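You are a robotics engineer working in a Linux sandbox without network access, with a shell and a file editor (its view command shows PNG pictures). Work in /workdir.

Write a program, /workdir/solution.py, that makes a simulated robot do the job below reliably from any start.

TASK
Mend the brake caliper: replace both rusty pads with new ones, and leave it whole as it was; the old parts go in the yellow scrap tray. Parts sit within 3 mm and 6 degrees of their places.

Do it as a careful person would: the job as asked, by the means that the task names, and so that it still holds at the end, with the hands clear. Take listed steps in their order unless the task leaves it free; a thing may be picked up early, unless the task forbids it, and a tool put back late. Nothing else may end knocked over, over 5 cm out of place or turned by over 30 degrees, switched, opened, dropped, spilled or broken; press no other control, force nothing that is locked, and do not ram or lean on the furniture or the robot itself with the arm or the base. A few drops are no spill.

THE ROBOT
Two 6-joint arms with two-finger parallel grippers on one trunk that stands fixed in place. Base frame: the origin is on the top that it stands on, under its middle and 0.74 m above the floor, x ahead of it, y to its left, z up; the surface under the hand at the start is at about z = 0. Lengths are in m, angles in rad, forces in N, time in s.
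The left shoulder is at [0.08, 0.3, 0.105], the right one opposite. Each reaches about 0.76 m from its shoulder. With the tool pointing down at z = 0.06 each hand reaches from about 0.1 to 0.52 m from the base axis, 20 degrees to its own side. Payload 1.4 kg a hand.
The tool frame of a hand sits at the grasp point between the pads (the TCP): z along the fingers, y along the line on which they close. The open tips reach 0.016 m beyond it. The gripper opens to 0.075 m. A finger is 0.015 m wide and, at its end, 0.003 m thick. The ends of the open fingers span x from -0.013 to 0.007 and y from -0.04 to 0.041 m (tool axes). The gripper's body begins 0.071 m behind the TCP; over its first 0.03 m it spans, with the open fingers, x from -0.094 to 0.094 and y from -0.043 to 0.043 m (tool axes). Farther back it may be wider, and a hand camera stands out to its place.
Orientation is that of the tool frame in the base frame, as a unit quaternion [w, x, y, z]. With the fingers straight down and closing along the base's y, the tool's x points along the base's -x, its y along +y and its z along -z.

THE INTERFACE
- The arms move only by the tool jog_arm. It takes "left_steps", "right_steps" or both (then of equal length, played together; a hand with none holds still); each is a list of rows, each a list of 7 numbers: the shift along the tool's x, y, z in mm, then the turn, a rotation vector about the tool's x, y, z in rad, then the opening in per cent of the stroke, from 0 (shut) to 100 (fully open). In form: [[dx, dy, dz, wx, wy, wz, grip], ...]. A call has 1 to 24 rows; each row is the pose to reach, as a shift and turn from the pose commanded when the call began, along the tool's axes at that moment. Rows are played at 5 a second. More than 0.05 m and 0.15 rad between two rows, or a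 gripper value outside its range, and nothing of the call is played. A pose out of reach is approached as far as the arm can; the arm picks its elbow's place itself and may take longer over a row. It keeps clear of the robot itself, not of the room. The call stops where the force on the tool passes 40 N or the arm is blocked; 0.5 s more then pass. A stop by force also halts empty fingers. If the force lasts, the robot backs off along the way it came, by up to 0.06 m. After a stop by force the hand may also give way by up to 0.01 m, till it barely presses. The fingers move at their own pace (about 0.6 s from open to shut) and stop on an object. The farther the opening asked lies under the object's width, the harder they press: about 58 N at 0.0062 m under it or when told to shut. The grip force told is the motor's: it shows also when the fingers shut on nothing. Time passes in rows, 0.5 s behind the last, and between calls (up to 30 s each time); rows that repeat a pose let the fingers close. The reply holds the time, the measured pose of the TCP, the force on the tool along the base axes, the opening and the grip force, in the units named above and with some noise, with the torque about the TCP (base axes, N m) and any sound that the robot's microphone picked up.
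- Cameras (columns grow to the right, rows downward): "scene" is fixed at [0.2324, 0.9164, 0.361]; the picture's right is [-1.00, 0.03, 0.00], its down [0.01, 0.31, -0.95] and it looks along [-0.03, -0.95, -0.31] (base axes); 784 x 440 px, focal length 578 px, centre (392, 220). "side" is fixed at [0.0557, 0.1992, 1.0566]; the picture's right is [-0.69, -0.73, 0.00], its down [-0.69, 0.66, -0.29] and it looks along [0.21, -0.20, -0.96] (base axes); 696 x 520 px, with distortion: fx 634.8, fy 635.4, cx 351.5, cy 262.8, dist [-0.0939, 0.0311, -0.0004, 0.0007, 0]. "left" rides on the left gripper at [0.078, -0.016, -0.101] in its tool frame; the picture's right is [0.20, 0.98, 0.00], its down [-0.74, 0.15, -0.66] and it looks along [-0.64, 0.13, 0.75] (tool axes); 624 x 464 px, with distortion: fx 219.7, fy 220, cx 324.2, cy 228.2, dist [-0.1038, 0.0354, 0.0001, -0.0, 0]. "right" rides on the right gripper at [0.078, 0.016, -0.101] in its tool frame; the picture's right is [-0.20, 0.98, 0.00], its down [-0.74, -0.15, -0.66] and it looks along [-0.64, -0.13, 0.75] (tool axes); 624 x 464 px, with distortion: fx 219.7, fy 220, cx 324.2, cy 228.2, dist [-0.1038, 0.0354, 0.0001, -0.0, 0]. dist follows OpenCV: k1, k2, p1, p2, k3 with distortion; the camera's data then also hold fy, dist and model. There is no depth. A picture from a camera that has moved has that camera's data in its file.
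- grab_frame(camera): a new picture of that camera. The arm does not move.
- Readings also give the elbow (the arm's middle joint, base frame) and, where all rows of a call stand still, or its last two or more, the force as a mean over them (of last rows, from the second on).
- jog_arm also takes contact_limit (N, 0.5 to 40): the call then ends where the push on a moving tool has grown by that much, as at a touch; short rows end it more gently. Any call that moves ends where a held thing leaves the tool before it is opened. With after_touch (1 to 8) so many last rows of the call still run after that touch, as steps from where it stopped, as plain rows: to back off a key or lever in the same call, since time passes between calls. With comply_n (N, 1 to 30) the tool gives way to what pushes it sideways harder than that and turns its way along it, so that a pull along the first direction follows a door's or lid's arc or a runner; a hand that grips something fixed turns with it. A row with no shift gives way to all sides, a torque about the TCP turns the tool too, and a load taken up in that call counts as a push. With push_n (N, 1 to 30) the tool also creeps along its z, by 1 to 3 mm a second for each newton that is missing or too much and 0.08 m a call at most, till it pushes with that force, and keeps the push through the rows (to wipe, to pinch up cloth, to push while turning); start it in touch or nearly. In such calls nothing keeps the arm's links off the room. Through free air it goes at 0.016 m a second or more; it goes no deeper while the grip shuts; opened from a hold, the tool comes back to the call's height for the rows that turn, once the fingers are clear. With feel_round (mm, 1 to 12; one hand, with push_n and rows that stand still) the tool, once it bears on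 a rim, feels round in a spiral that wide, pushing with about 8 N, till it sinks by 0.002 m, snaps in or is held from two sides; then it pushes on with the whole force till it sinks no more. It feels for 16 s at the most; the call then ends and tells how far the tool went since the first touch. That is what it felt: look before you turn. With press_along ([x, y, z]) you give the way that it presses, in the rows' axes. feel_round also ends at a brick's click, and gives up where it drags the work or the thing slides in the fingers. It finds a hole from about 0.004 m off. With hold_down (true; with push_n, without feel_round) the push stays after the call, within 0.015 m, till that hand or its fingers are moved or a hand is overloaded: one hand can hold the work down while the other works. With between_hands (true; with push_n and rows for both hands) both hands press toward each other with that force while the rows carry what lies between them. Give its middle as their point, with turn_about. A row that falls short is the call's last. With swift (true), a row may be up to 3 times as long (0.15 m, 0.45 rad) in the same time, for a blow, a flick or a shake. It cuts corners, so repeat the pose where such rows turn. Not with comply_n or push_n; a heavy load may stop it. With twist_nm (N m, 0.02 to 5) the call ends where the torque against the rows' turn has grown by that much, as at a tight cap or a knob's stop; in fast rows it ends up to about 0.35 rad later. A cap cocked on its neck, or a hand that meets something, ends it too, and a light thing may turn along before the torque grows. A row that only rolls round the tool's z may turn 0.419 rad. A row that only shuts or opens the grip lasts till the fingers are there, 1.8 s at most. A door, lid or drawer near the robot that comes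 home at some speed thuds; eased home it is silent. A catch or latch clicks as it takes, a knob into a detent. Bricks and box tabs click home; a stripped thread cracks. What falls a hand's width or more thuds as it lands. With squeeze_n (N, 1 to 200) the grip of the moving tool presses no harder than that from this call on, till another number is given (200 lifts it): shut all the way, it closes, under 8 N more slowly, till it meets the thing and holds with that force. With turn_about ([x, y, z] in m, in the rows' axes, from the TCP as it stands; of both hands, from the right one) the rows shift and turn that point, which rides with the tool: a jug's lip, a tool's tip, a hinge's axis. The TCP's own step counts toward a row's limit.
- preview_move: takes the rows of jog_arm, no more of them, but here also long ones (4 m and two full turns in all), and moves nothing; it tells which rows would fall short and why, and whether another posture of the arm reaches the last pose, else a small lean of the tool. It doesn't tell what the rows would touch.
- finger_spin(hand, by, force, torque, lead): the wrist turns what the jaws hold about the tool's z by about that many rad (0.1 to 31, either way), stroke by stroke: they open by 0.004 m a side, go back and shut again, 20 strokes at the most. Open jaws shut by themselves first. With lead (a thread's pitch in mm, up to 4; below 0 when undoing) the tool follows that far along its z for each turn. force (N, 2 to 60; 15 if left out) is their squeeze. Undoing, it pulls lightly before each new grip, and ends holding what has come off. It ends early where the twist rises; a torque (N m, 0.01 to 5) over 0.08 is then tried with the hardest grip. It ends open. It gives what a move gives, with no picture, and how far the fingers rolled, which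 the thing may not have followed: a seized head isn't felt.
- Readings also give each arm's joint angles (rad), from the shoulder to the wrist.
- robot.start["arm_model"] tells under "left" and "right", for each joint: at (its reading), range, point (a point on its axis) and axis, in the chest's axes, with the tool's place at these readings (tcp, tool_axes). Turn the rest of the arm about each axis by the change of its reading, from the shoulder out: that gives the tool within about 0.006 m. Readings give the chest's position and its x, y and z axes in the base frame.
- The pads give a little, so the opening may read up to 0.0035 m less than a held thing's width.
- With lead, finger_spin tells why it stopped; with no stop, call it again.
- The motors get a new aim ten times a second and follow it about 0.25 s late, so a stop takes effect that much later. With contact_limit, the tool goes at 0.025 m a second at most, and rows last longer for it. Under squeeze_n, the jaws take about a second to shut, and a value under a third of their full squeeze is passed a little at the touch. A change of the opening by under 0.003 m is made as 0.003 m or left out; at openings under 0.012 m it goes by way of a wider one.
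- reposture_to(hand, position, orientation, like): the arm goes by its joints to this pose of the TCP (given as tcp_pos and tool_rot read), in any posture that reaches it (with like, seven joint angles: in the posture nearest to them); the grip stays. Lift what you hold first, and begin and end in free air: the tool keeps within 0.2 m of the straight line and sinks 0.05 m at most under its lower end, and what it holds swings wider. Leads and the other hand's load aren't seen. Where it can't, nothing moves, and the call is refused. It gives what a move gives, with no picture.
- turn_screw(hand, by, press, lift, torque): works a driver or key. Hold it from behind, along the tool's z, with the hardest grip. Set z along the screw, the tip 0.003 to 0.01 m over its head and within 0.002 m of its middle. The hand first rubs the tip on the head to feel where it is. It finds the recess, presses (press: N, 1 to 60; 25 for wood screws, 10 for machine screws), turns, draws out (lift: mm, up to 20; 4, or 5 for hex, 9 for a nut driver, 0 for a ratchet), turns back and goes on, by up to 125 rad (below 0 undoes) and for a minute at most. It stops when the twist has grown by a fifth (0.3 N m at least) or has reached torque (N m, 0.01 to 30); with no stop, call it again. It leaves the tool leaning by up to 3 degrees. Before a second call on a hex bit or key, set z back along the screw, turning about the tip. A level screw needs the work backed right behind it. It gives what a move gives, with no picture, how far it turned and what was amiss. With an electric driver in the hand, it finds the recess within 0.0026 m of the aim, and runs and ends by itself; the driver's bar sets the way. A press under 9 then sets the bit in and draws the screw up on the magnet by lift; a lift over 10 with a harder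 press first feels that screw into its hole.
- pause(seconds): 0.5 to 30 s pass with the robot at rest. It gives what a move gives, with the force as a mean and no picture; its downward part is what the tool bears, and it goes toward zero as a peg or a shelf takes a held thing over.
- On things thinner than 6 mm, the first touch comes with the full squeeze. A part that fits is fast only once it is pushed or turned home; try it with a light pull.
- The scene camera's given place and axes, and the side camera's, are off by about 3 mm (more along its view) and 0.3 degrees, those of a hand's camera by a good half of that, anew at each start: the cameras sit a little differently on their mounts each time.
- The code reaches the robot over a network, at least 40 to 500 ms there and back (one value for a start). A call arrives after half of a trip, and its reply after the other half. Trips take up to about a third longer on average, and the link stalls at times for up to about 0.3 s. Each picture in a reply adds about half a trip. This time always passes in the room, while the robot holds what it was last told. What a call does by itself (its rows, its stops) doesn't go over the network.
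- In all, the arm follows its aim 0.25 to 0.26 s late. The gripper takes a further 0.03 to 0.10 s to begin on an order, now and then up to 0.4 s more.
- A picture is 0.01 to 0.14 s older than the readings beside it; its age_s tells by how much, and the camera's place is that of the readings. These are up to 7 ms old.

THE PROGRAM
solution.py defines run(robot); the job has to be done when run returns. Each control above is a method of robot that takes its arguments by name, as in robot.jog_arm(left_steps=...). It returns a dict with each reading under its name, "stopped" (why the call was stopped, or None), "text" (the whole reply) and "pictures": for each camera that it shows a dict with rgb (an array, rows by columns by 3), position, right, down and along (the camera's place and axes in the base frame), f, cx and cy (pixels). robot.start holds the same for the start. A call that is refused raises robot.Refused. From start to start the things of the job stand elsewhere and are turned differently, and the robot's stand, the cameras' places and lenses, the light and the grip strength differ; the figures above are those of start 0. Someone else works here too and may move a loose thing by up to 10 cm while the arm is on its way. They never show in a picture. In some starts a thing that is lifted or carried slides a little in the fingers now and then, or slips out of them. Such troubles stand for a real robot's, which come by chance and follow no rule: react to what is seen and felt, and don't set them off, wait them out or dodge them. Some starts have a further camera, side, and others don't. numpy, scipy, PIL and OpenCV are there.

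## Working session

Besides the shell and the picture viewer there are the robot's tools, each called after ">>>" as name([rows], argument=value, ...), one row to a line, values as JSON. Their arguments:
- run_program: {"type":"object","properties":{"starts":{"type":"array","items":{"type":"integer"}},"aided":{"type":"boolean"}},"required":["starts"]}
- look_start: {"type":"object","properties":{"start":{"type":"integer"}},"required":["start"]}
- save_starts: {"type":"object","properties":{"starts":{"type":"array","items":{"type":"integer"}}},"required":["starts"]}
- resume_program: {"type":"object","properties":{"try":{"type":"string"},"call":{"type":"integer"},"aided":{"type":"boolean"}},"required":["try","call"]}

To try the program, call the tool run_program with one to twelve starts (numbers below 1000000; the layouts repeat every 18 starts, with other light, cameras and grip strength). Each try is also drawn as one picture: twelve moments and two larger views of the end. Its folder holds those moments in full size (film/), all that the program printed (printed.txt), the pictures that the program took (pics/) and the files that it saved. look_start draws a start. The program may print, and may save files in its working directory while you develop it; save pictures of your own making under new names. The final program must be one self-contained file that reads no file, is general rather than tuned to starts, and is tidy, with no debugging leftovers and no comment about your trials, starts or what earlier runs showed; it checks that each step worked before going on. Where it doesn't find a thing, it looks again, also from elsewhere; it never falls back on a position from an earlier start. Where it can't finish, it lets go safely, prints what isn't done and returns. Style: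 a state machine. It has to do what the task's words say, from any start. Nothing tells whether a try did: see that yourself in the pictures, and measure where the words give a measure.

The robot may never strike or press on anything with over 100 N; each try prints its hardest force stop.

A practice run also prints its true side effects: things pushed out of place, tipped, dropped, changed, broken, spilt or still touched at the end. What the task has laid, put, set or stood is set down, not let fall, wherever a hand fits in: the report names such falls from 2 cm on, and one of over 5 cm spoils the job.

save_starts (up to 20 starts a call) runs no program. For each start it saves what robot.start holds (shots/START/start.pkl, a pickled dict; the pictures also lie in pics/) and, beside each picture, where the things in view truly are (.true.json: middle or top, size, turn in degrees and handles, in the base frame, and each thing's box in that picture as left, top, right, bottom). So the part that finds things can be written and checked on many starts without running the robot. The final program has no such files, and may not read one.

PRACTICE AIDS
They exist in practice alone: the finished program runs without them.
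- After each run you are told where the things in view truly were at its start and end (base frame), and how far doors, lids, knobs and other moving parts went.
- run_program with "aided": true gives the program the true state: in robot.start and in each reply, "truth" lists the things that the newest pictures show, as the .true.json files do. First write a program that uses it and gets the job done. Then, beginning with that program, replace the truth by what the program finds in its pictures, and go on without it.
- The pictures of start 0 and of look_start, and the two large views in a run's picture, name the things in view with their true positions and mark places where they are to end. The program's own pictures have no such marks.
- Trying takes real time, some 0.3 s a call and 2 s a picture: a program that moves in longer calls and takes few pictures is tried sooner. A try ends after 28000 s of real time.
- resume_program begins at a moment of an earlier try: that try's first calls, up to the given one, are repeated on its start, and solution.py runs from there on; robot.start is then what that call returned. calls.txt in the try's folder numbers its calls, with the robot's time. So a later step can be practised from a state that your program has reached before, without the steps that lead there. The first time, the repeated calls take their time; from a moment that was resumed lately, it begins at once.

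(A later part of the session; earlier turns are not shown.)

View /workdir/v/a.png

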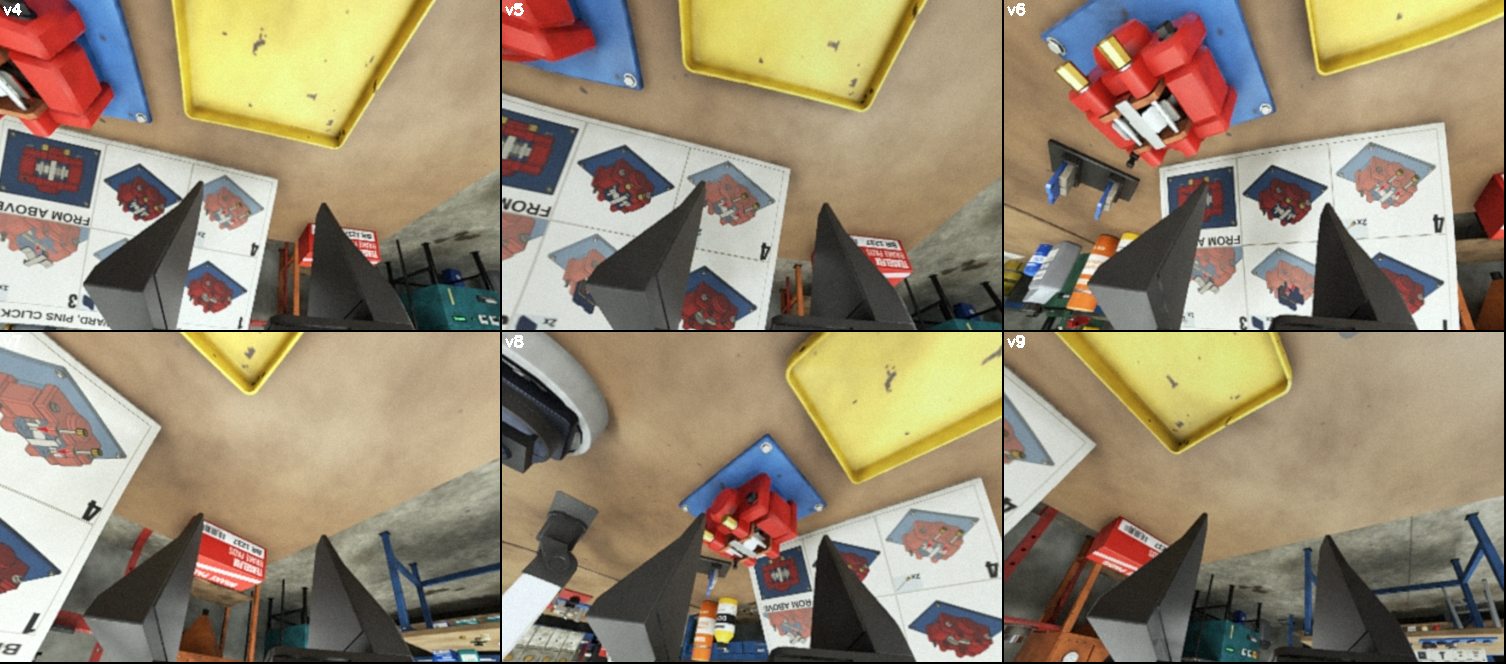

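```bash
cd /workdir && wc -l src/*.py && cat src/a_geometry.py src/b_shapes.py
```

```text
   92 src/a_geometry.py
  161 src/b_shapes.py
  175 src/c_vision.py
  253 src/d_arm.py
  262 src/e_world.py
  514 src/f_job.py
   37 src/z_debug.py
 1494 total
"""Replace both rusty pads of the brake caliper with the new ones.

The left hand draws the pins back until they hang in the near lugs, sets the spring
aside and lays the old pads in the tray. The right hand stands each new pad on the
table so that the left one can take it the right way round and lower it into the
caliper. Then the spring goes back and the pins are pressed home.

Every thing is found by fitting its shape to the pictures of the hand cameras; the same
fits tell how far each arm truly is from its readings. Lengths are in millimetres.
"""
import itertools
from collections import namedtuple

import cv2
import numpy as np
from scipy.spatial import ConvexHull
from scipy.spatial.transform import Rotation

# ----------------------------------------------------------------------------- poses


def rotation(vector):
    return cv2.Rodrigues(np.asarray(vector, float))[0]


def turn_of(matrix):
    return Rotation.from_matrix(matrix[:3, :3]).as_rotvec()


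def nearest_rotation(columns):
    u, _, vt = np.linalg.svd(np.array(columns, float).T)
    return u @ vt


def pose(axes=np.eye(3), place=(0, 0, 0)):
    result = np.eye(4)
    result[:3, :3], result[:3, 3] = axes, place
    return result


def at(x=0., y=0., z=0., yaw=0., pitch=0., roll=0.):
    """The pose with this place and these angles in degrees."""
    return pose(Rotation.from_euler('ZYX', [yaw, pitch, roll], degrees=True).as_matrix(), (x, y, z))


def inverse(frame):
    return pose(frame[:3, :3].T, -frame[:3, :3].T @ frame[:3, 3])


def apply(frame, points):
    return np.asarray(points, float) @ frame[:3, :3].T + frame[:3, 3]


def offset(frame, origin):
    """Shift and rotation vector that lead from origin to frame."""
    return np.r_[frame[:3, 3] - origin[:3, 3], turn_of(frame @ inverse(origin))]


def nudged(frame, change):
    """The frame shifted, and turned about its own origin, by an offset."""
    return pose(rotation(change[3:]) @ frame[:3, :3], frame[:3, 3] + change[:3])


def levers(frame, point):
    """How a shift along and a turn about a frame's axes move a point that rides with it."""
    axes = np.kron(np.eye(2), frame[:3, :3])
    axes[:3] += np.cross(axes[3:].T, point - frame[:3, 3]).T
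    return axes


def in_radians(values):
    """Three lengths and three angles, the angles given in degrees."""
    return np.r_[values[:3], np.radians(values[3:])]


def distance(frame, other):
    return np.linalg.norm(frame[:3, 3] - other[:3, 3])


def angle(frame, other):
    return np.degrees(np.linalg.norm(offset(frame, other)[3:]))


def yaw_of(frame):
    return np.degrees(np.arctan2(frame[1, 0], frame[0, 0]))


def tool_at(point, heading, tilt, touch=(0, 0, 0)):
    """Tool pose with its point `touch` at `point`: fingers down, then tilted towards `heading`."""
    return at(*point, yaw=heading, pitch=180 - tilt) @ at(*-np.array(touch, float))


# ---------------------------------------------------------------------------- shapes

# Edges that border on the last two materials, the hand and steel that mirrors its surroundings, are not used.
RED, BLUE, YELLOW, RUST, STEEL, DARK, TABLE, LINING, HAND, MIRROR = range(10)
# Redness, yellowness and log brightness of each material, and their spreads.
COLOUR = np.array([[.55, .05, -.5], [-.25, -.24, -.5], [.06, .45, -.3], [.24, .28, -.8], [0, .01, -.25],
                   [0, .02, -1.3], [.10, .12, -.45], [.05, .09, -.9], [0, .02, -1.3], [0, .01, -.25]], np.float32)
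SPREAD = np.array([[.17, .08, .6], [.10, .09, .6], [.07, .13, .6], [.06, .08, .6], [.035, .04, .4],
                   [.04, .05, .6], [.045, .05, .35], [.04, .05, .6], [.04, .05, .6], [.035, .04, .4]], np.float32)
SIGNS = (-1, 1)
AXES = {'x': [0, 1, 2], 'y': [1, 0, 2], 'z': [1, 2, 0]}


def block(x, y, z, chamfer=0.):
    """Corners of a box that spans these three ranges."""
    ranges = np.sort(np.array([x, y, z], float))
    return np.array([ranges[range(3), ends] + chamfer * (1 - 2 * np.array(ends)) * (np.arange(3) != keep)
                     for ends in itertools.product((0, 1), repeat=3) for keep in range(3 if chamfer else 1)])


def prism(axis, span, outline):
    return np.array([[h, u, v] for h in span for u, v in outline], float)[:, AXES[axis]]


def lathe(axis, centre, profile, sides, phase=0.):
    turns = phase + np.arange(sides) * 2 * np.pi / sides
    return np.vstack([prism(axis, [h], centre + r * np.c_[np.cos(turns), np.sin(turns)]) for h, r in profile])


def placed(parts, frame):
    return [(apply(frame, corners), material) for corners, material in parts]


def caliper_parts():
    """Origin on the table under the middle; the pins run along x and are drawn towards -x."""
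    parts = [(block((-75, 75), (-100, 100), (0, 8), 1.5), BLUE),
             (lathe('z', (31.9, -54), [(76, 4.6), (94.1, 4.6)], 10), DARK),
             (prism('x', (-5, 5), [(s * y, z) for s in SIGNS for y, z in ((35, 8), (35, 60), (12, 66))]), STEEL)]
    for s in SIGNS:
        parts += [(block((s * 22.2, s * 42), (-66, 66), (8, 76), 4), RED),
                  (block((-23, 23), (s * 35, s * 68), (30, 78), 4), RED),
                  (lathe('x', (0, 48), [(s * 39, 25), (s * 51.5, 25), (s * 56, 20.5)], 24), RED),
                  (lathe('x', (s * 53.1, 57.2), [(-40, 6.8), (-48.7, 6.8)], 6), DARK)]
        for t in SIGNS:
            lug = [(t * 24 + u * y, z) for u in SIGNS for y, z in ((8, 70), (8, 91.8), (7.3, 93.6), (5.5, 94.3))]
            parts += [(prism('x', (s * 22.3, s * 42), lug), RED),
                      (lathe('z', (s * 65.2, t * 90.3), [(8, 6.9), (10.3, 6.9)], 12), STEEL),
                      (lathe('z', (s * 65.2, t * 90.3), [(8, 5.8), (14.1, 5.8)], 6), STEEL)]
    return parts


def pad_parts(paint, lining):
    """Origin at the foot of the back plate, the lining towards +x."""
    plate = [(s * y, z) for s in SIGNS for y, z in ((32, 0), (34, 2), (34, 62))]
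    parts = [(prism('x', (0, 5), plate), paint)]
    for s in SIGNS:
        ear = [(s * y, z) for y, z in ((8, 61), (8, 62), (10, 66), (29.7, 66), (34, 61.8), (34, 61))]
        parts += [(prism('x', (0, 5), ear), paint), (block((3, 15), (s * 1.9, s * 30), (0, 42)), lining)]
    return parts


def pin_parts():
    """Origin at the end of the head, the shaft along +x."""
    return [(lathe('x', (0, 0), [(0, 6.2), (1, 7.2), (15.5, 7.2), (16.5, 6.2)], 6, np.pi / 6), YELLOW),
            (lathe('x', (0, 0), [(16.5, 6.1), (17.7, 6.1)], 12), STEEL),
            (lathe('x', (0, 0), [(16.5, 2.1), (99, 2.1), (103, 1)], 12), STEEL)]


def spring_parts():
    """Origin under the middle, level with the feet of the wings; the bar runs along x."""
    wing = [(0, 12.5), (8.1, 12.5), (18, 1.5), (32.1, 1.5), (36.1, 5.2)]
    return [(block((-24.9, 24.9), (-7, 7), (12, 13)), STEEL)] + [
        (prism('x', (-9.9, 9.9), [(s * y, z - below) for y, z in stretch for below in (0, 1)]), material)
        for s in SIGNS for *stretch, material in zip(wing, wing[1:], (STEEL, STEEL, STEEL, MIRROR))]


def holder_parts():
    parts = [(block((-70, 70), (-45, 45), (0, 10), 1.5), DARK)]
    for slot, s in itertools.product((-35, 35), SIGNS):
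        parts += [(block((slot + s * 8.1, slot + s * 13), (-39.3, 39.3), (3, 25)), DARK),
                  (block((slot - 9, slot + 9), (s * 35.7, s * 39.3), (3, 25)), DARK)]
    return parts


def tray_parts():
    parts = [(block((-77, 77), (-97, 97), (0, 4)), YELLOW)]
    for s in SIGNS:
        parts += [(block((s * 77, s * 80), (-97, 97), (0, 28)), YELLOW),
                  (block((-77, 77), (s * 97, s * 100), (0, 28)), YELLOW)]
    return parts


def finger_parts(side, material):
    """One finger of the shut gripper, in the tool frame."""
    sections = [[(x, side * y, z) for x, outer in ((5.2, thick), (web, thin)) for y in (inner, outer)]
                for z, web, inner, thick, thin in ((16, -5.9, .4, 3.7, 3.7), (-3.8, -21.9, .3, 6, 3.6),
                                                   (-50, -65, 3.6, 23.4, 8), (-71, -94, 3.6, 23.4, 8))]
    return [(np.array(near + far), m) for near, far, m in zip(sections, sections[1:], (material, material, HAND))]


class Body:
    """A rigid shape of convex parts, with points along its edges for fitting it to pictures."""

    def __init__(self, parts, pitch=2.):
        self.parts = parts
        self.corners = np.vstack([corners for corners, _ in parts])
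        self.materials = np.array([material for _, material in parts])
        self.middle = (self.corners.min(0) + self.corners.max(0)) / 2
        self.radius = np.linalg.norm(self.corners - self.middle, axis=1).max()
        planes, first, samples = [], [], []
        for corners, _ in parts:
            hull = ConvexHull(corners)
            normals = hull.equations[:, :3]
            first.append(len(planes))
            planes += list(np.unique(hull.equations.round(4), axis=0))
            for face, (triangle, neighbours) in enumerate(zip(hull.simplices, hull.neighbors)):
                for opposite, other in enumerate(neighbours):
                    if other > face and normals[face] @ normals[other] < .9995:
                        a, b = corners[np.delete(triangle, opposite)]
                        length = np.linalg.norm(b - a)
                        count = int(length / pitch + .5)
                        samples += [(a + (b - a) * (k + .5) / count, (b - a) / length, normals[face], normals[other])
                                    for k in range(count)]
        self.planes, self.first = np.array(planes, np.float32), np.array(first)
        self.points, self.directions, self.normals_a, self.normals_b = np.array(samples).transpose(1, 0, 2)

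    def cast(self, frame, rays):
        """Depth, material and face number where the camera's rays meet the body standing at frame."""
        depth, material, face = np.full(len(rays), np.inf), np.full(len(rays), -1), np.full(len(rays), -1)
        centre = apply(frame, self.middle)
        near = np.flatnonzero(centre @ centre - (rays @ centre) ** 2 / (rays ** 2).sum(1) < self.radius ** 2)
        if len(near):
            eye = inverse(frame)[:3, 3].astype(np.float32)
            slope = self.planes[:, :3] @ (rays[near] @ frame[:3, :3]).T.astype(np.float32)
            slope[slope == 0] = 1e-9
            crossing = -(self.planes[:, :3] @ eye + self.planes[:, 3])[:, None] / slope
            inward = np.where(slope < 0, crossing, -np.inf)
            enter = np.maximum.reduceat(inward, self.first)
            leave = np.minimum.reduceat(np.where(slope > 0, crossing, np.inf), self.first)
            enter[(enter > leave) | (enter <= 0)] = np.inf
            nearest = enter.min(0)
            hit = np.isfinite(nearest)
            depth[near] = nearest
            material[near] = np.where(hit, self.materials[enter.argmin(0)], -1)
            face[near] = np.where(hit, (inward == nearest).argmax(0), -1)
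        return depth, material, face


CALIPER, HOLDER, TRAY = Body(caliper_parts(), 3), Body(holder_parts(), 3), Body(tray_parts(), 4)
OLD_PAD, NEW_PAD = Body(pad_parts(RUST, DARK)), Body(pad_parts(BLUE, LINING))
PIN, SPRING = Body(pin_parts(), 1.5), Body(spring_parts(), 1.5)
FINGERS = {side: Body(finger_parts(side, HAND), 20) for side in SIGNS}
PALM = Body([(block((-94, 30), (-60, 60), (-130, -74)), HAND)], 20)

# Where the parts belong, in the frame of the caliper or the holder.
PAD_SEATS = {-1: at(-21.5, 0, 30), 1: at(21.5, 0, 30, yaw=180)}
PIN_SEATS = {side: at(-59.7, side * 24, 87.5) for side in SIGNS}
SPRING_SEAT = at(z=81)
HOLDER_SEATS = {side: at(side * 35 - 7.5, 0, 10) for side in SIGNS}
```

```bash
cd /workdir && cat src/c_vision.py src/d_arm.py
```

```text
# ---------------------------------------------------------------------------- vision
# Poses are in the camera's frame here; a scene is a list of (body, pose).

Fit = namedtuple('Fit', 'pose quality count information')
OWN_FACES = 10000


class View:
    """A picture with its lens and the colour features of its pixels."""

    def __init__(self, picture):
        self.image = picture['rgb'].astype(np.float32) / 255
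        self.size = np.array(self.image.shape[1::-1])
        self.lens = np.array([[picture['f'], 0, picture['cx'] - .5],
                              [0, picture.get('fy', picture['f']), picture['cy'] - .5], [0, 0, 1]])
        self.distortion = np.array(picture.get('dist', np.zeros(5)), float)
        soft = cv2.GaussianBlur(self.image, (0, 0), .6) + .03
        r, g, b = cv2.split(soft)
        self.features = np.dstack([(r - g) / (r + g), (g - b) / (g + b), np.log(soft.max(2))])
        like = np.dstack([np.exp(-.5 * (((self.features - colour) / spread) ** 2).sum(2)) / spread.prod() ** .5
                          for colour, spread in zip(COLOUR, SPREAD)])
        self.classes = like / (like.max(2, keepdims=True) + .05)

    def project(self, points):
        x = points[..., :2] / np.maximum(points[..., 2:], 1)
        r2 = np.minimum((x ** 2).sum(-1, keepdims=True), 6)
        k1, k2, p1, p2, k3 = self.distortion
        x = (x * (1 + r2 * (k1 + r2 * (k2 + r2 * k3)))
             + 2 * x[..., :1] * x[..., 1:] * [p1, p2] + (r2 + 2 * x ** 2) * [p2, p1])
        return x * self.lens.diagonal()[:2] + self.lens[:2, 2]

    def rays(self, pixels):
        x = cv2.undistortPointsIter(np.asarray(pixels, float).reshape(-1, 1, 2), self.lens, self.distortion,
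                                    None, None, (cv2.TERM_CRITERIA_COUNT, 20, 0)).reshape(-1, 2)
        return np.c_[x, np.ones(len(x))]

    def shows(self, pixels, margin=3):
        return ((pixels > margin) & (pixels < self.size - 1 - margin)).all(-1)

    def likeness(self, points, materials):
        """How well the picture shows these materials at the points (any leading axes), from 0 to 1."""
        pixels = self.project(points)
        column, row = np.moveaxis(np.clip(pixels + .5, 0, self.size - 1).astype(int), -1, 0)
        weights = np.bincount(materials)[materials] ** -.5
        return np.where(self.shows(pixels, 0), self.classes[row, column, materials], .3) @ weights / weights.sum()


def cast(scene, rays):
    """Depth, material and face number of what each ray meets first."""
    depth, material, face = np.full(len(rays), np.inf), np.full(len(rays), TABLE), np.full(len(rays), -1)
    for number, (body, frame) in enumerate(scene):
        d, m, f = body.cast(frame, rays)
        nearer = d < depth
        depth[nearer], material[nearer], face[nearer] = d[nearer], m[nearer], f[nearer] + OWN_FACES * number
    return depth, material, face


def visible_edges(view, body, frame, others):
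    """The body's edge points in sight, their pixels and normals, and the materials on either side."""
    scene = [(body, frame)] + others
    points, sight = apply(frame, body.points), body.points - inverse(frame)[:3, 3]
    front_a, front_b = (body.normals_a * sight).sum(1) < 0, (body.normals_b * sight).sum(1) < 0
    sharp = (body.normals_a * body.normals_b).sum(1) < .88
    pixels = view.project(points)
    keep = np.flatnonzero(((front_a != front_b) | (front_a & sharp)) & view.shows(pixels) & (points[:, 2] > 20))
    keep = keep[cast(scene, points[keep] / points[keep, 2:])[0] > points[keep, 2] - .4]
    if len(keep) < 10:
        return None
    pixels = pixels[keep]
    tangents = view.project(points[keep] + .1 * body.directions[keep] @ frame[:3, :3].T) - pixels
    normals = tangents[:, ::-1] * [1, -1] / (np.linalg.norm(tangents, axis=1, keepdims=True) + 1e-12)
    _, material, face = cast(scene, view.rays(np.vstack([pixels - 1.5 * normals, pixels + 1.5 * normals])))
    material, face = material.reshape(2, -1).T, face.reshape(2, -1).T
    real = (face[:, 0] != face[:, 1]) & (material < HAND).all(1)
    return (body.points[keep][real], pixels[real], normals[real], material[real]) if real.sum() >= 10 else None


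def find_steps(view, pixels, normals, materials, reach):
    """Per edge point: the way along its normal to the step in colour, its strength, and if two materials meet."""
    ways = np.arange(-reach - 1, reach + 1.01, .5)
    lines = pixels[:, None] + ways[:, None] * normals[:, None]
    grids = [(lines + side * normals[:, None, ::-1] * [1, -1]).astype(np.float32) for side in (-1, 0, 1)]
    features, colours = (sum(cv2.remap(image, grid, None, cv2.INTER_LINEAR, borderMode=cv2.BORDER_REPLICATE)
                             for grid in grids) / 3 for image in (view.features, view.image))
    ways = ways[2:-2]
    size = np.linalg.norm(colours[:, 3:-1] - colours[:, 1:-3], axis=2)
    scale = np.array([1, 1, .25])
    wanted = (COLOUR[materials[:, 1]] - COLOUR[materials[:, 0]]) * scale
    contrast = np.linalg.norm(wanted, axis=1, keepdims=True)
    agreement = np.einsum('nkc,nc->nk', (features[:, 4:] - features[:, :-4]) * scale, wanted / (contrast + 1e-9))
    distinct = contrast > .15
    score = np.where(distinct, np.sqrt(np.maximum(agreement, 0) * size), size / 2)
    rows = np.arange(len(pixels))
    best = (score * np.exp(-.5 * (ways / (.9 * reach)) ** 2)).argmax(1)
    for climb in (True, True, False):
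        best = np.clip(best, 1, len(ways) - 2)
        before, peak, after = around = np.stack([size[rows, best + k] for k in (-1, 0, 1)])
        if climb:
            best += around.argmax(0) - 1
    way = ways[best] + .25 * np.clip((after - before) / np.maximum(2 * peak - before - after, 1e-6), -1, 1)
    strength = np.clip((score[rows, best] - .015) / .06, 0, 1) * (peak >= np.maximum(before, after))
    return way, strength, distinct[:, 0]


def centred_offset(body, frame, origin):
    """The offset between two poses of a body, taken at its middle."""
    return offset(frame @ at(*body.middle), origin @ at(*body.middle))


def fit(view, body, frame, others, expected, covariance, reaches=(8, 5, 3, 2, 2)):
    """Move a body from frame until its edges lie on the picture's, held near `expected` by the covariance."""
    prior = np.linalg.inv(covariance)
    for reach in reaches:
        edges = visible_edges(view, body, frame, others)
        if edges is None:
            return Fit(frame, 0., 0, np.zeros((6, 6)))
        local, pixels, normals, materials = edges
        way, strength, distinct = find_steps(view, pixels, normals, materials, reach)
        strength = strength * np.where(distinct, 1, .5 if reach <= 3 else 0)
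        goals = pixels + way[:, None] * normals
        for step in range(4):
            points, centre = apply(frame, local), apply(frame, body.middle)
            pixels = view.project(points)
            misses = ((goals - pixels) * normals).sum(1)
            slopes = np.stack([((view.project(points + .01 * axis) - pixels) * normals).sum(1) / .01
                               for axis in np.eye(3)], 1)
            slopes = np.hstack([slopes, np.cross(points - centre, slopes)])
            tolerance = max(.5, .4 * reach / (1 + step))
            weighted = slopes.T * strength / (1 + (misses / tolerance) ** 2) ** 2 / (4 * tolerance) ** 2
            information = weighted @ slopes
            change = np.linalg.solve(information + prior,
                                     weighted @ misses - prior @ centred_offset(body, frame, expected))
            frame = nudged(frame @ at(*body.middle), change) @ at(*-body.middle)
    matched = (np.abs(misses) < 1) & (strength > .2)
    return Fit(frame, matched[distinct].sum() / max(distinct.sum(), 10), matched.sum(), information)


def template(view, body, frame, others, rim=True, samples=500):
    """Points and materials of the body's surface in sight, and of a rim of its background."""
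    corners = view.project(apply(frame, body.corners))
    border = .12 * np.ptp(corners, axis=0)
    low, high = np.maximum(corners.min(0) - border, 0), np.minimum(corners.max(0) + border, view.size - 1)
    if (high - low).min() < 4:
        return None
    pitch = max(1., np.sqrt((high - low).prod() / samples))
    columns, rows = np.meshgrid(np.arange(low[0], high[0], pitch), np.arange(low[1], high[1], pitch))
    rays = view.rays(np.c_[columns.ravel(), rows.ravel()])
    depth, material, face = cast([(body, frame)] + others, rays)
    own = (face >= 0) & (face < OWN_FACES)
    if own.sum() < 15:
        return None
    grown = cv2.dilate(own.reshape(rows.shape).astype(np.uint8), np.ones((5, 5))).ravel() > 0
    around = grown & (face < 0) & rim
    depth[around] = np.median(depth[own])
    keep = own | around
    return rays[keep] * depth[keep, None], material[keep]


def search(view, body, guesses, shifts, others, rim=True):
    """Each guess with the shift that matches the picture's colours best, as (likeness, pose), best first."""
    found = []
    for guess in guesses:
        pattern = template(view, body, guess, others, rim)
        if pattern is not None:
            scores = view.likeness(pattern[0] + shifts[:, None], pattern[1])
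            found.append((scores.max(), at(*shifts[scores.argmax()]) @ guess))
    return sorted(found, key=lambda entry: -entry[0])


def grid(span, pitch):
    """Level shifts within a square."""
    steps = np.arange(-(span // pitch), span // pitch + 1) * pitch
    return np.array([[x, y, 0.] for x in steps for y in steps])


# ------------------------------------------------------------------------------ arms

STROKE = 75.
CRUISE, CARRY = 135, 175    # heights of the tool on its way when it is empty and when it carries something
JOINT_STIFFNESS = np.array([130, 130, 130, 12.5, 12.5, 12.5]) * 1000  # N mm per rad


class Trouble(Exception):
    """A step did not work."""


class Belief:
    """Kalman filter over all that is estimated. Each subject has six numbers and a method to correct them."""

    def __init__(self):
        self.slots, self.covariance = {}, np.zeros((0, 0))

    def loosen(self, subject, keep, spreads):
        """Keep this share of what is known about a subject, and add fresh doubt."""
        if subject not in self.slots:
            self.slots[subject] = slice(len(self.covariance), len(self.covariance) + 6)
            self.covariance = np.pad(self.covariance, (0, 6))
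        slot = self.slots[subject]
        self.covariance[slot] *= np.reshape(keep, (-1, 1))
        self.covariance[:, slot] *= keep
        self.covariance[slot, slot] += np.diag(spreads ** 2)

    def predict(self, dependence):
        """Covariance of a pose that depends on these subjects, and the gain that traces a change back to them."""
        slopes = np.zeros((6, len(self.covariance)))
        for subject, matrix in dependence.items():
            slopes[:, self.slots[subject]] = matrix
        covariance = slopes @ self.covariance @ slopes.T
        return covariance, np.linalg.solve(covariance, slopes @ self.covariance).T

    def correct(self, change):
        for subject, slot in self.slots.items():
            subject.correct(change[slot])

    def sharpen(self, covariance, gain, information):
        self.covariance -= gain @ (covariance - np.linalg.inv(np.linalg.inv(covariance) + information)) @ gain.T
        self.covariance = (self.covariance + self.covariance.T) / 2


class JointOffsets:
    """By how much the joints truly stand off their readings."""

    def __init__(self, belief, degrees):
        self.angles, self.spreads = np.zeros(6), np.radians(degrees)
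        belief.loosen(self, 0, self.spreads)

    def correct(self, change):
        self.angles += change


class Arm:
    """One arm. Its goals and its `pose` are true poses: the joint offsets are allowed for."""

    def __init__(self, robot, side, belief):
        self.robot, self.side, self.belief = robot, side, belief
        model, chest = robot.start['arm_model'][side], np.array(robot.start['chest position'])
        self.used = np.flatnonzero(np.linalg.norm(model['axis'], axis=1) > .5)
        self.rest, self.limits = np.array(model['at'])[self.used], np.array(model['range'])[self.used]
        self.pivots = (np.array(model['point'])[self.used] + chest) * 1000
        self.axes = np.array([model['axis'][k] / np.linalg.norm(model['axis'][k]) for k in self.used])
        self.rest_tool = pose(nearest_rotation(model['tool_axes']), (np.array(model['tcp']) + chest) * 1000)
        self.wrist = apply(inverse(self.rest_tool), self.pivots[5]
                           + self.axes[5] * (self.axes[5] @ (self.pivots[4] - self.pivots[5])))
        self.sign = sign = 1 if side == 'left' else -1
        self.mount = pose(nearest_rotation([[.2025 * sign, .9793, 0], [-.7388, .1525 * sign, -.6564],
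                                            [-.6428, .1332 * sign, .7544]]), (77.7, -16 * sign, -101.4))
        self.lasting, self.play = JointOffsets(belief, [1.5, 1.5, 1.5, 2, 2, 3.5]), JointOffsets(belief, [.3] * 6)
        self.read(robot.start)
        self.command, self.opening, self.trim = self.reading, self.width, np.zeros(6)
        self.joints_at_look = self.joints
        self.load = None    # the opening at which it has gripped something

    def read(self, reply):
        w, x, y, z = reply[self.side + '_tool_rot']
        self.reading = pose(Rotation.from_quat([x, y, z, w]).as_matrix(),
                            np.array(reply[self.side + '_tcp_pos']) * 1000)
        self.joints = np.array(reply[self.side + '_joint angles'])[self.used]
        self.width = reply[self.side + '_grip_width'] * 1000
        self.heard = str(reply.get('heard') or '')
        self.reply = reply  #D

    @property
    def offsets(self):
        return self.lasting.angles + self.play.angles

    @property
    def pose(self):
        return self.chain(self.joints + self.offsets)[0] @ inverse(self.chain(self.joints)[0]) @ self.reading

    @property
    def camera(self):
        return self.pose @ self.mount

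    def chain(self, joints):
        """The tool's pose, and each joint's pivot and axis."""
        frame, pivots, axes = np.eye(4), [], []
        for pivot, axis, change in zip(self.pivots, self.axes, joints - self.rest):
            pivots.append(apply(frame, pivot))
            axes.append(frame[:3, :3] @ axis)
            turned = rotation(axis * change)
            frame = frame @ pose(turned, pivot - turned @ pivot)
        return frame @ self.rest_tool, np.array(pivots), np.array(axes)

    def jacobian(self, joints, point):
        _, pivots, axes = self.chain(joints)
        return np.vstack([np.cross(axes, point - pivots).T, axes.T])

    def posture(self, tools):
        """Joint angles, but for a constant, of one or many tool poses; NaN where a pose is out of reach."""
        def in_plane(points):
            return np.hypot(*(points - self.pivots[0]).T[:2]) - 1j * points.T[2]

        wrist = tools[..., :3, :3] @ self.wrist + tools[..., :3, 3]
        yaw = np.arctan2(*(wrist - self.pivots[0]).T[1::-1])
        x, y, z = (tools[..., 0, :3] + 1j * tools[..., 1, :3]).T * np.exp(-1j * yaw)
        pitch = np.arctan2(-tools[..., 2, 2], z.real)
        shoulder, elbow, knuckle = in_plane(self.pivots[1:4])
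        upper, fore = abs(elbow - shoulder), abs(knuckle - elbow)
        rest_wrist = in_plane(apply(self.rest_tool, self.wrist))
        rest_pitch = np.angle(in_plane(self.pivots[5]) - rest_wrist)
        span = in_plane(wrist) - (rest_wrist - knuckle) * np.exp(1j * (pitch - rest_pitch)) - shoulder
        cosine = (abs(span) ** 2 - upper ** 2 - fore ** 2) / (2 * upper * fore)
        bend = np.arccos(np.where(abs(cosine) <= 1, cosine, np.nan))
        lift = np.angle(span) - np.arctan2(fore * np.sin(bend), upper + fore * np.cos(bend))
        return np.stack([-self.sign * yaw, lift, bend, pitch - lift - bend,
                         self.sign * np.arcsin(z.imag), -self.sign * np.arctan2(x.imag, y.imag)], -1)

    def solve(self, tools):
        """True joint angles for one or many tool poses."""
        return self.rest + self.posture(tools) - self.posture(self.rest_tool)

    def margin(self, tools):
        """Degrees left at these poses to the nearest joint limit, or to a nearly straight elbow."""
        joints = self.solve(tools) - self.offsets
        gaps = np.minimum(joints - self.limits[:, 0], self.limits[:, 1] - joints).min(-1)
        return np.nan_to_num(np.degrees(np.minimum(gaps, joints[..., 2] - .8)), nan=-90)

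    def give(self, direction):
        """Millimetres that the tool gives way for each newton along this direction."""
        arms = direction @ self.jacobian(self.joints, self.reading[:3, 3])[:3]
        return (arms ** 2 / JOINT_STIFFNESS).sum()

    def aim(self, goal, force=(0, 0, 0)):
        """The pose to command so that the tool comes to rest at the goal while it presses with this force."""
        joints = self.solve(goal)
        if np.isnan(joints).any():
            raise Trouble(f'the {self.side} hand cannot reach a place')
        wind_up = np.asarray(force) @ self.jacobian(joints, goal[:3, 3])[:3] / JOINT_STIFFNESS
        joints = joints - self.offsets + wind_up
        return self.chain(np.clip(joints, self.limits[:, 0] + .005, self.limits[:, 1] - .005))[0]

    def rows(self, targets):
        """The rows for these poses; their turns run on past half a turn without a jump."""
        rows, turn = [], np.zeros(3)
        for step in inverse(self.command) @ np.array(targets):
            short = turn_of(step)
            long = short * (1 - 2 * np.pi / max(np.linalg.norm(short), 1e-9))
            turn = short if np.linalg.norm(short - turn) <= np.linalg.norm(long - turn) else long
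            rows.append([*step[:3, 3].tolist(), *turn.tolist(), float(np.clip(self.opening / STROKE * 100, 0, 100))])
        return {self.side + '_steps': rows}

    def send(self, targets, step=30., turn=.12, **options):
        """Command these poses one after the other, along straight lines."""
        path, last = [], self.command
        for target in targets:
            way = offset(target, last)
            count = int(max(np.linalg.norm(way[:3]) / step, np.linalg.norm(way[3:]) / turn)) + 1
            path += [nudged(last, way * k / count) for k in range(1, count)] + [target]
            last = target
        for stretch in (path[first:first + 22] for first in range(0, len(path), 22)):
            reply = self.robot.jog_arm(**self.rows(stretch), **options)
            self.read(reply)
            self.command = self.reading if reply['stopped'] else stretch[-1]
            if self.load and (self.width < .8 * self.load - 1 or 'left the tool' in str(reply['stopped'])):
                self.load, self.opening = None, self.load + 14
                raise Trouble(f'something slipped out of the {self.side} hand')
            if reply['stopped']:
                raise Trouble(f'the {self.side} hand was stopped: {reply["stopped"]}')

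    def glide(self, *goals, force=(0, 0, 0)):
        """Go slowly and straight through goals nearby."""
        self.send([nudged(self.aim(goal, force), self.trim) for goal in goals], 12., .06)

    def settle(self, goal, within=.5, tries=3):
        """In free air, work off what the soft joints fall short of the goal."""
        for _ in range(tries):
            miss = offset(goal, self.pose)
            if np.abs(miss[:3]).max() < within and np.abs(miss[3:]).max() < .01 * within + .002:
                break
            wanted = offset(self.command, self.aim(goal)) + .7 * miss
            self.trim = np.clip(wanted, [-8] * 3 + [-.04] * 3, [8] * 3 + [.04] * 3)
            self.glide(goal)

    def route(self, goal, height):
        """Commands that lead up to a height, across, and down to the goal."""
        start, end = (at(z=max(0, height - frame[2, 3])) @ frame for frame in (self.pose, goal))
        first, last = self.solve(start), self.solve(end)
        if np.isnan(first + last).any():
            raise Trouble(f'the {self.side} hand cannot reach a place')
        count = int(max(distance(start, end) / 28, np.abs(last - first).max() / .1)) + 1
        across = [pose(self.chain(first + (last - first) * k)[0][:3, :3], (start + (end - start) * k)[:3, 3])
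                  for k in np.linspace(0, 1, count + 1)]
        return [self.aim(frame) for frame in across + [goal]]

    def reaches(self, goal):
        """Whether the robot's own body leaves the way to a goal free."""
        route = self.route(goal, CRUISE)
        text = self.robot.preview_move(**self.rows(route[:-1:len(route) // 23 + 1] + route[-1:]))['text']
        log('preview', self.side, goal[:3, 3].round(), text[:150]) if 'fall short' in text else 0  #D
        return 'fall short' not in text

    def travel(self, goal, height):
        self.trim = np.zeros(6)
        self.send(self.route(goal, height), 32., .14)
        if distance(self.reading, self.command) > 12 or angle(self.reading, self.command) > 4:
            log('RESYNC', self.side, offset(self.reading, self.command))  #D
            self.command = self.reading
            self.glide(goal)

    def set_opening(self, opening, **options):
        self.opening = opening
        self.send([self.command] * 3, **options)

    def look(self):
        """A new picture. The joints' play is the less certain the farther they have turned since the last one."""
        keep = .9 * np.exp(-np.abs(self.joints - self.joints_at_look) / .15)
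        self.play.angles *= keep
        self.belief.loosen(self.play, keep, np.sqrt(1 - keep ** 2) * self.play.spreads)
        self.joints_at_look = self.joints
        return View(self.robot.grab_frame(camera=self.side)['pictures'][self.side])

    def own_parts(self):
        """The hand as its own camera sees it."""
        tool = inverse(self.mount)
        return [(FINGERS[side], tool @ at(y=side * self.width / 2)) for side in SIGNS] + [(PALM, tool)]

    def calibrate(self, view):
        """Find where the camera sits on the hand from the outline of the open fingers."""
        jaws = Body(sum((placed(finger_parts(side, DARK), at(y=side * self.width / 2)) for side in SIGNS), []), 1.5)
        tool = inverse(self.mount)
        covariance = np.diag(in_radians((4, 4, 4, .1, .1, .1)) ** 2)
        result = fit(view, jaws, tool, [(PALM, tool)], tool, covariance, (8, 6, 4, 3, 2, 2, 2))
        log('calibrate', self.side, result.quality, offset(inverse(result.pose), self.mount)[:3])  #D
        if result.quality > .4:
            self.mount = inverse(result.pose)
        return result.quality > .4
```

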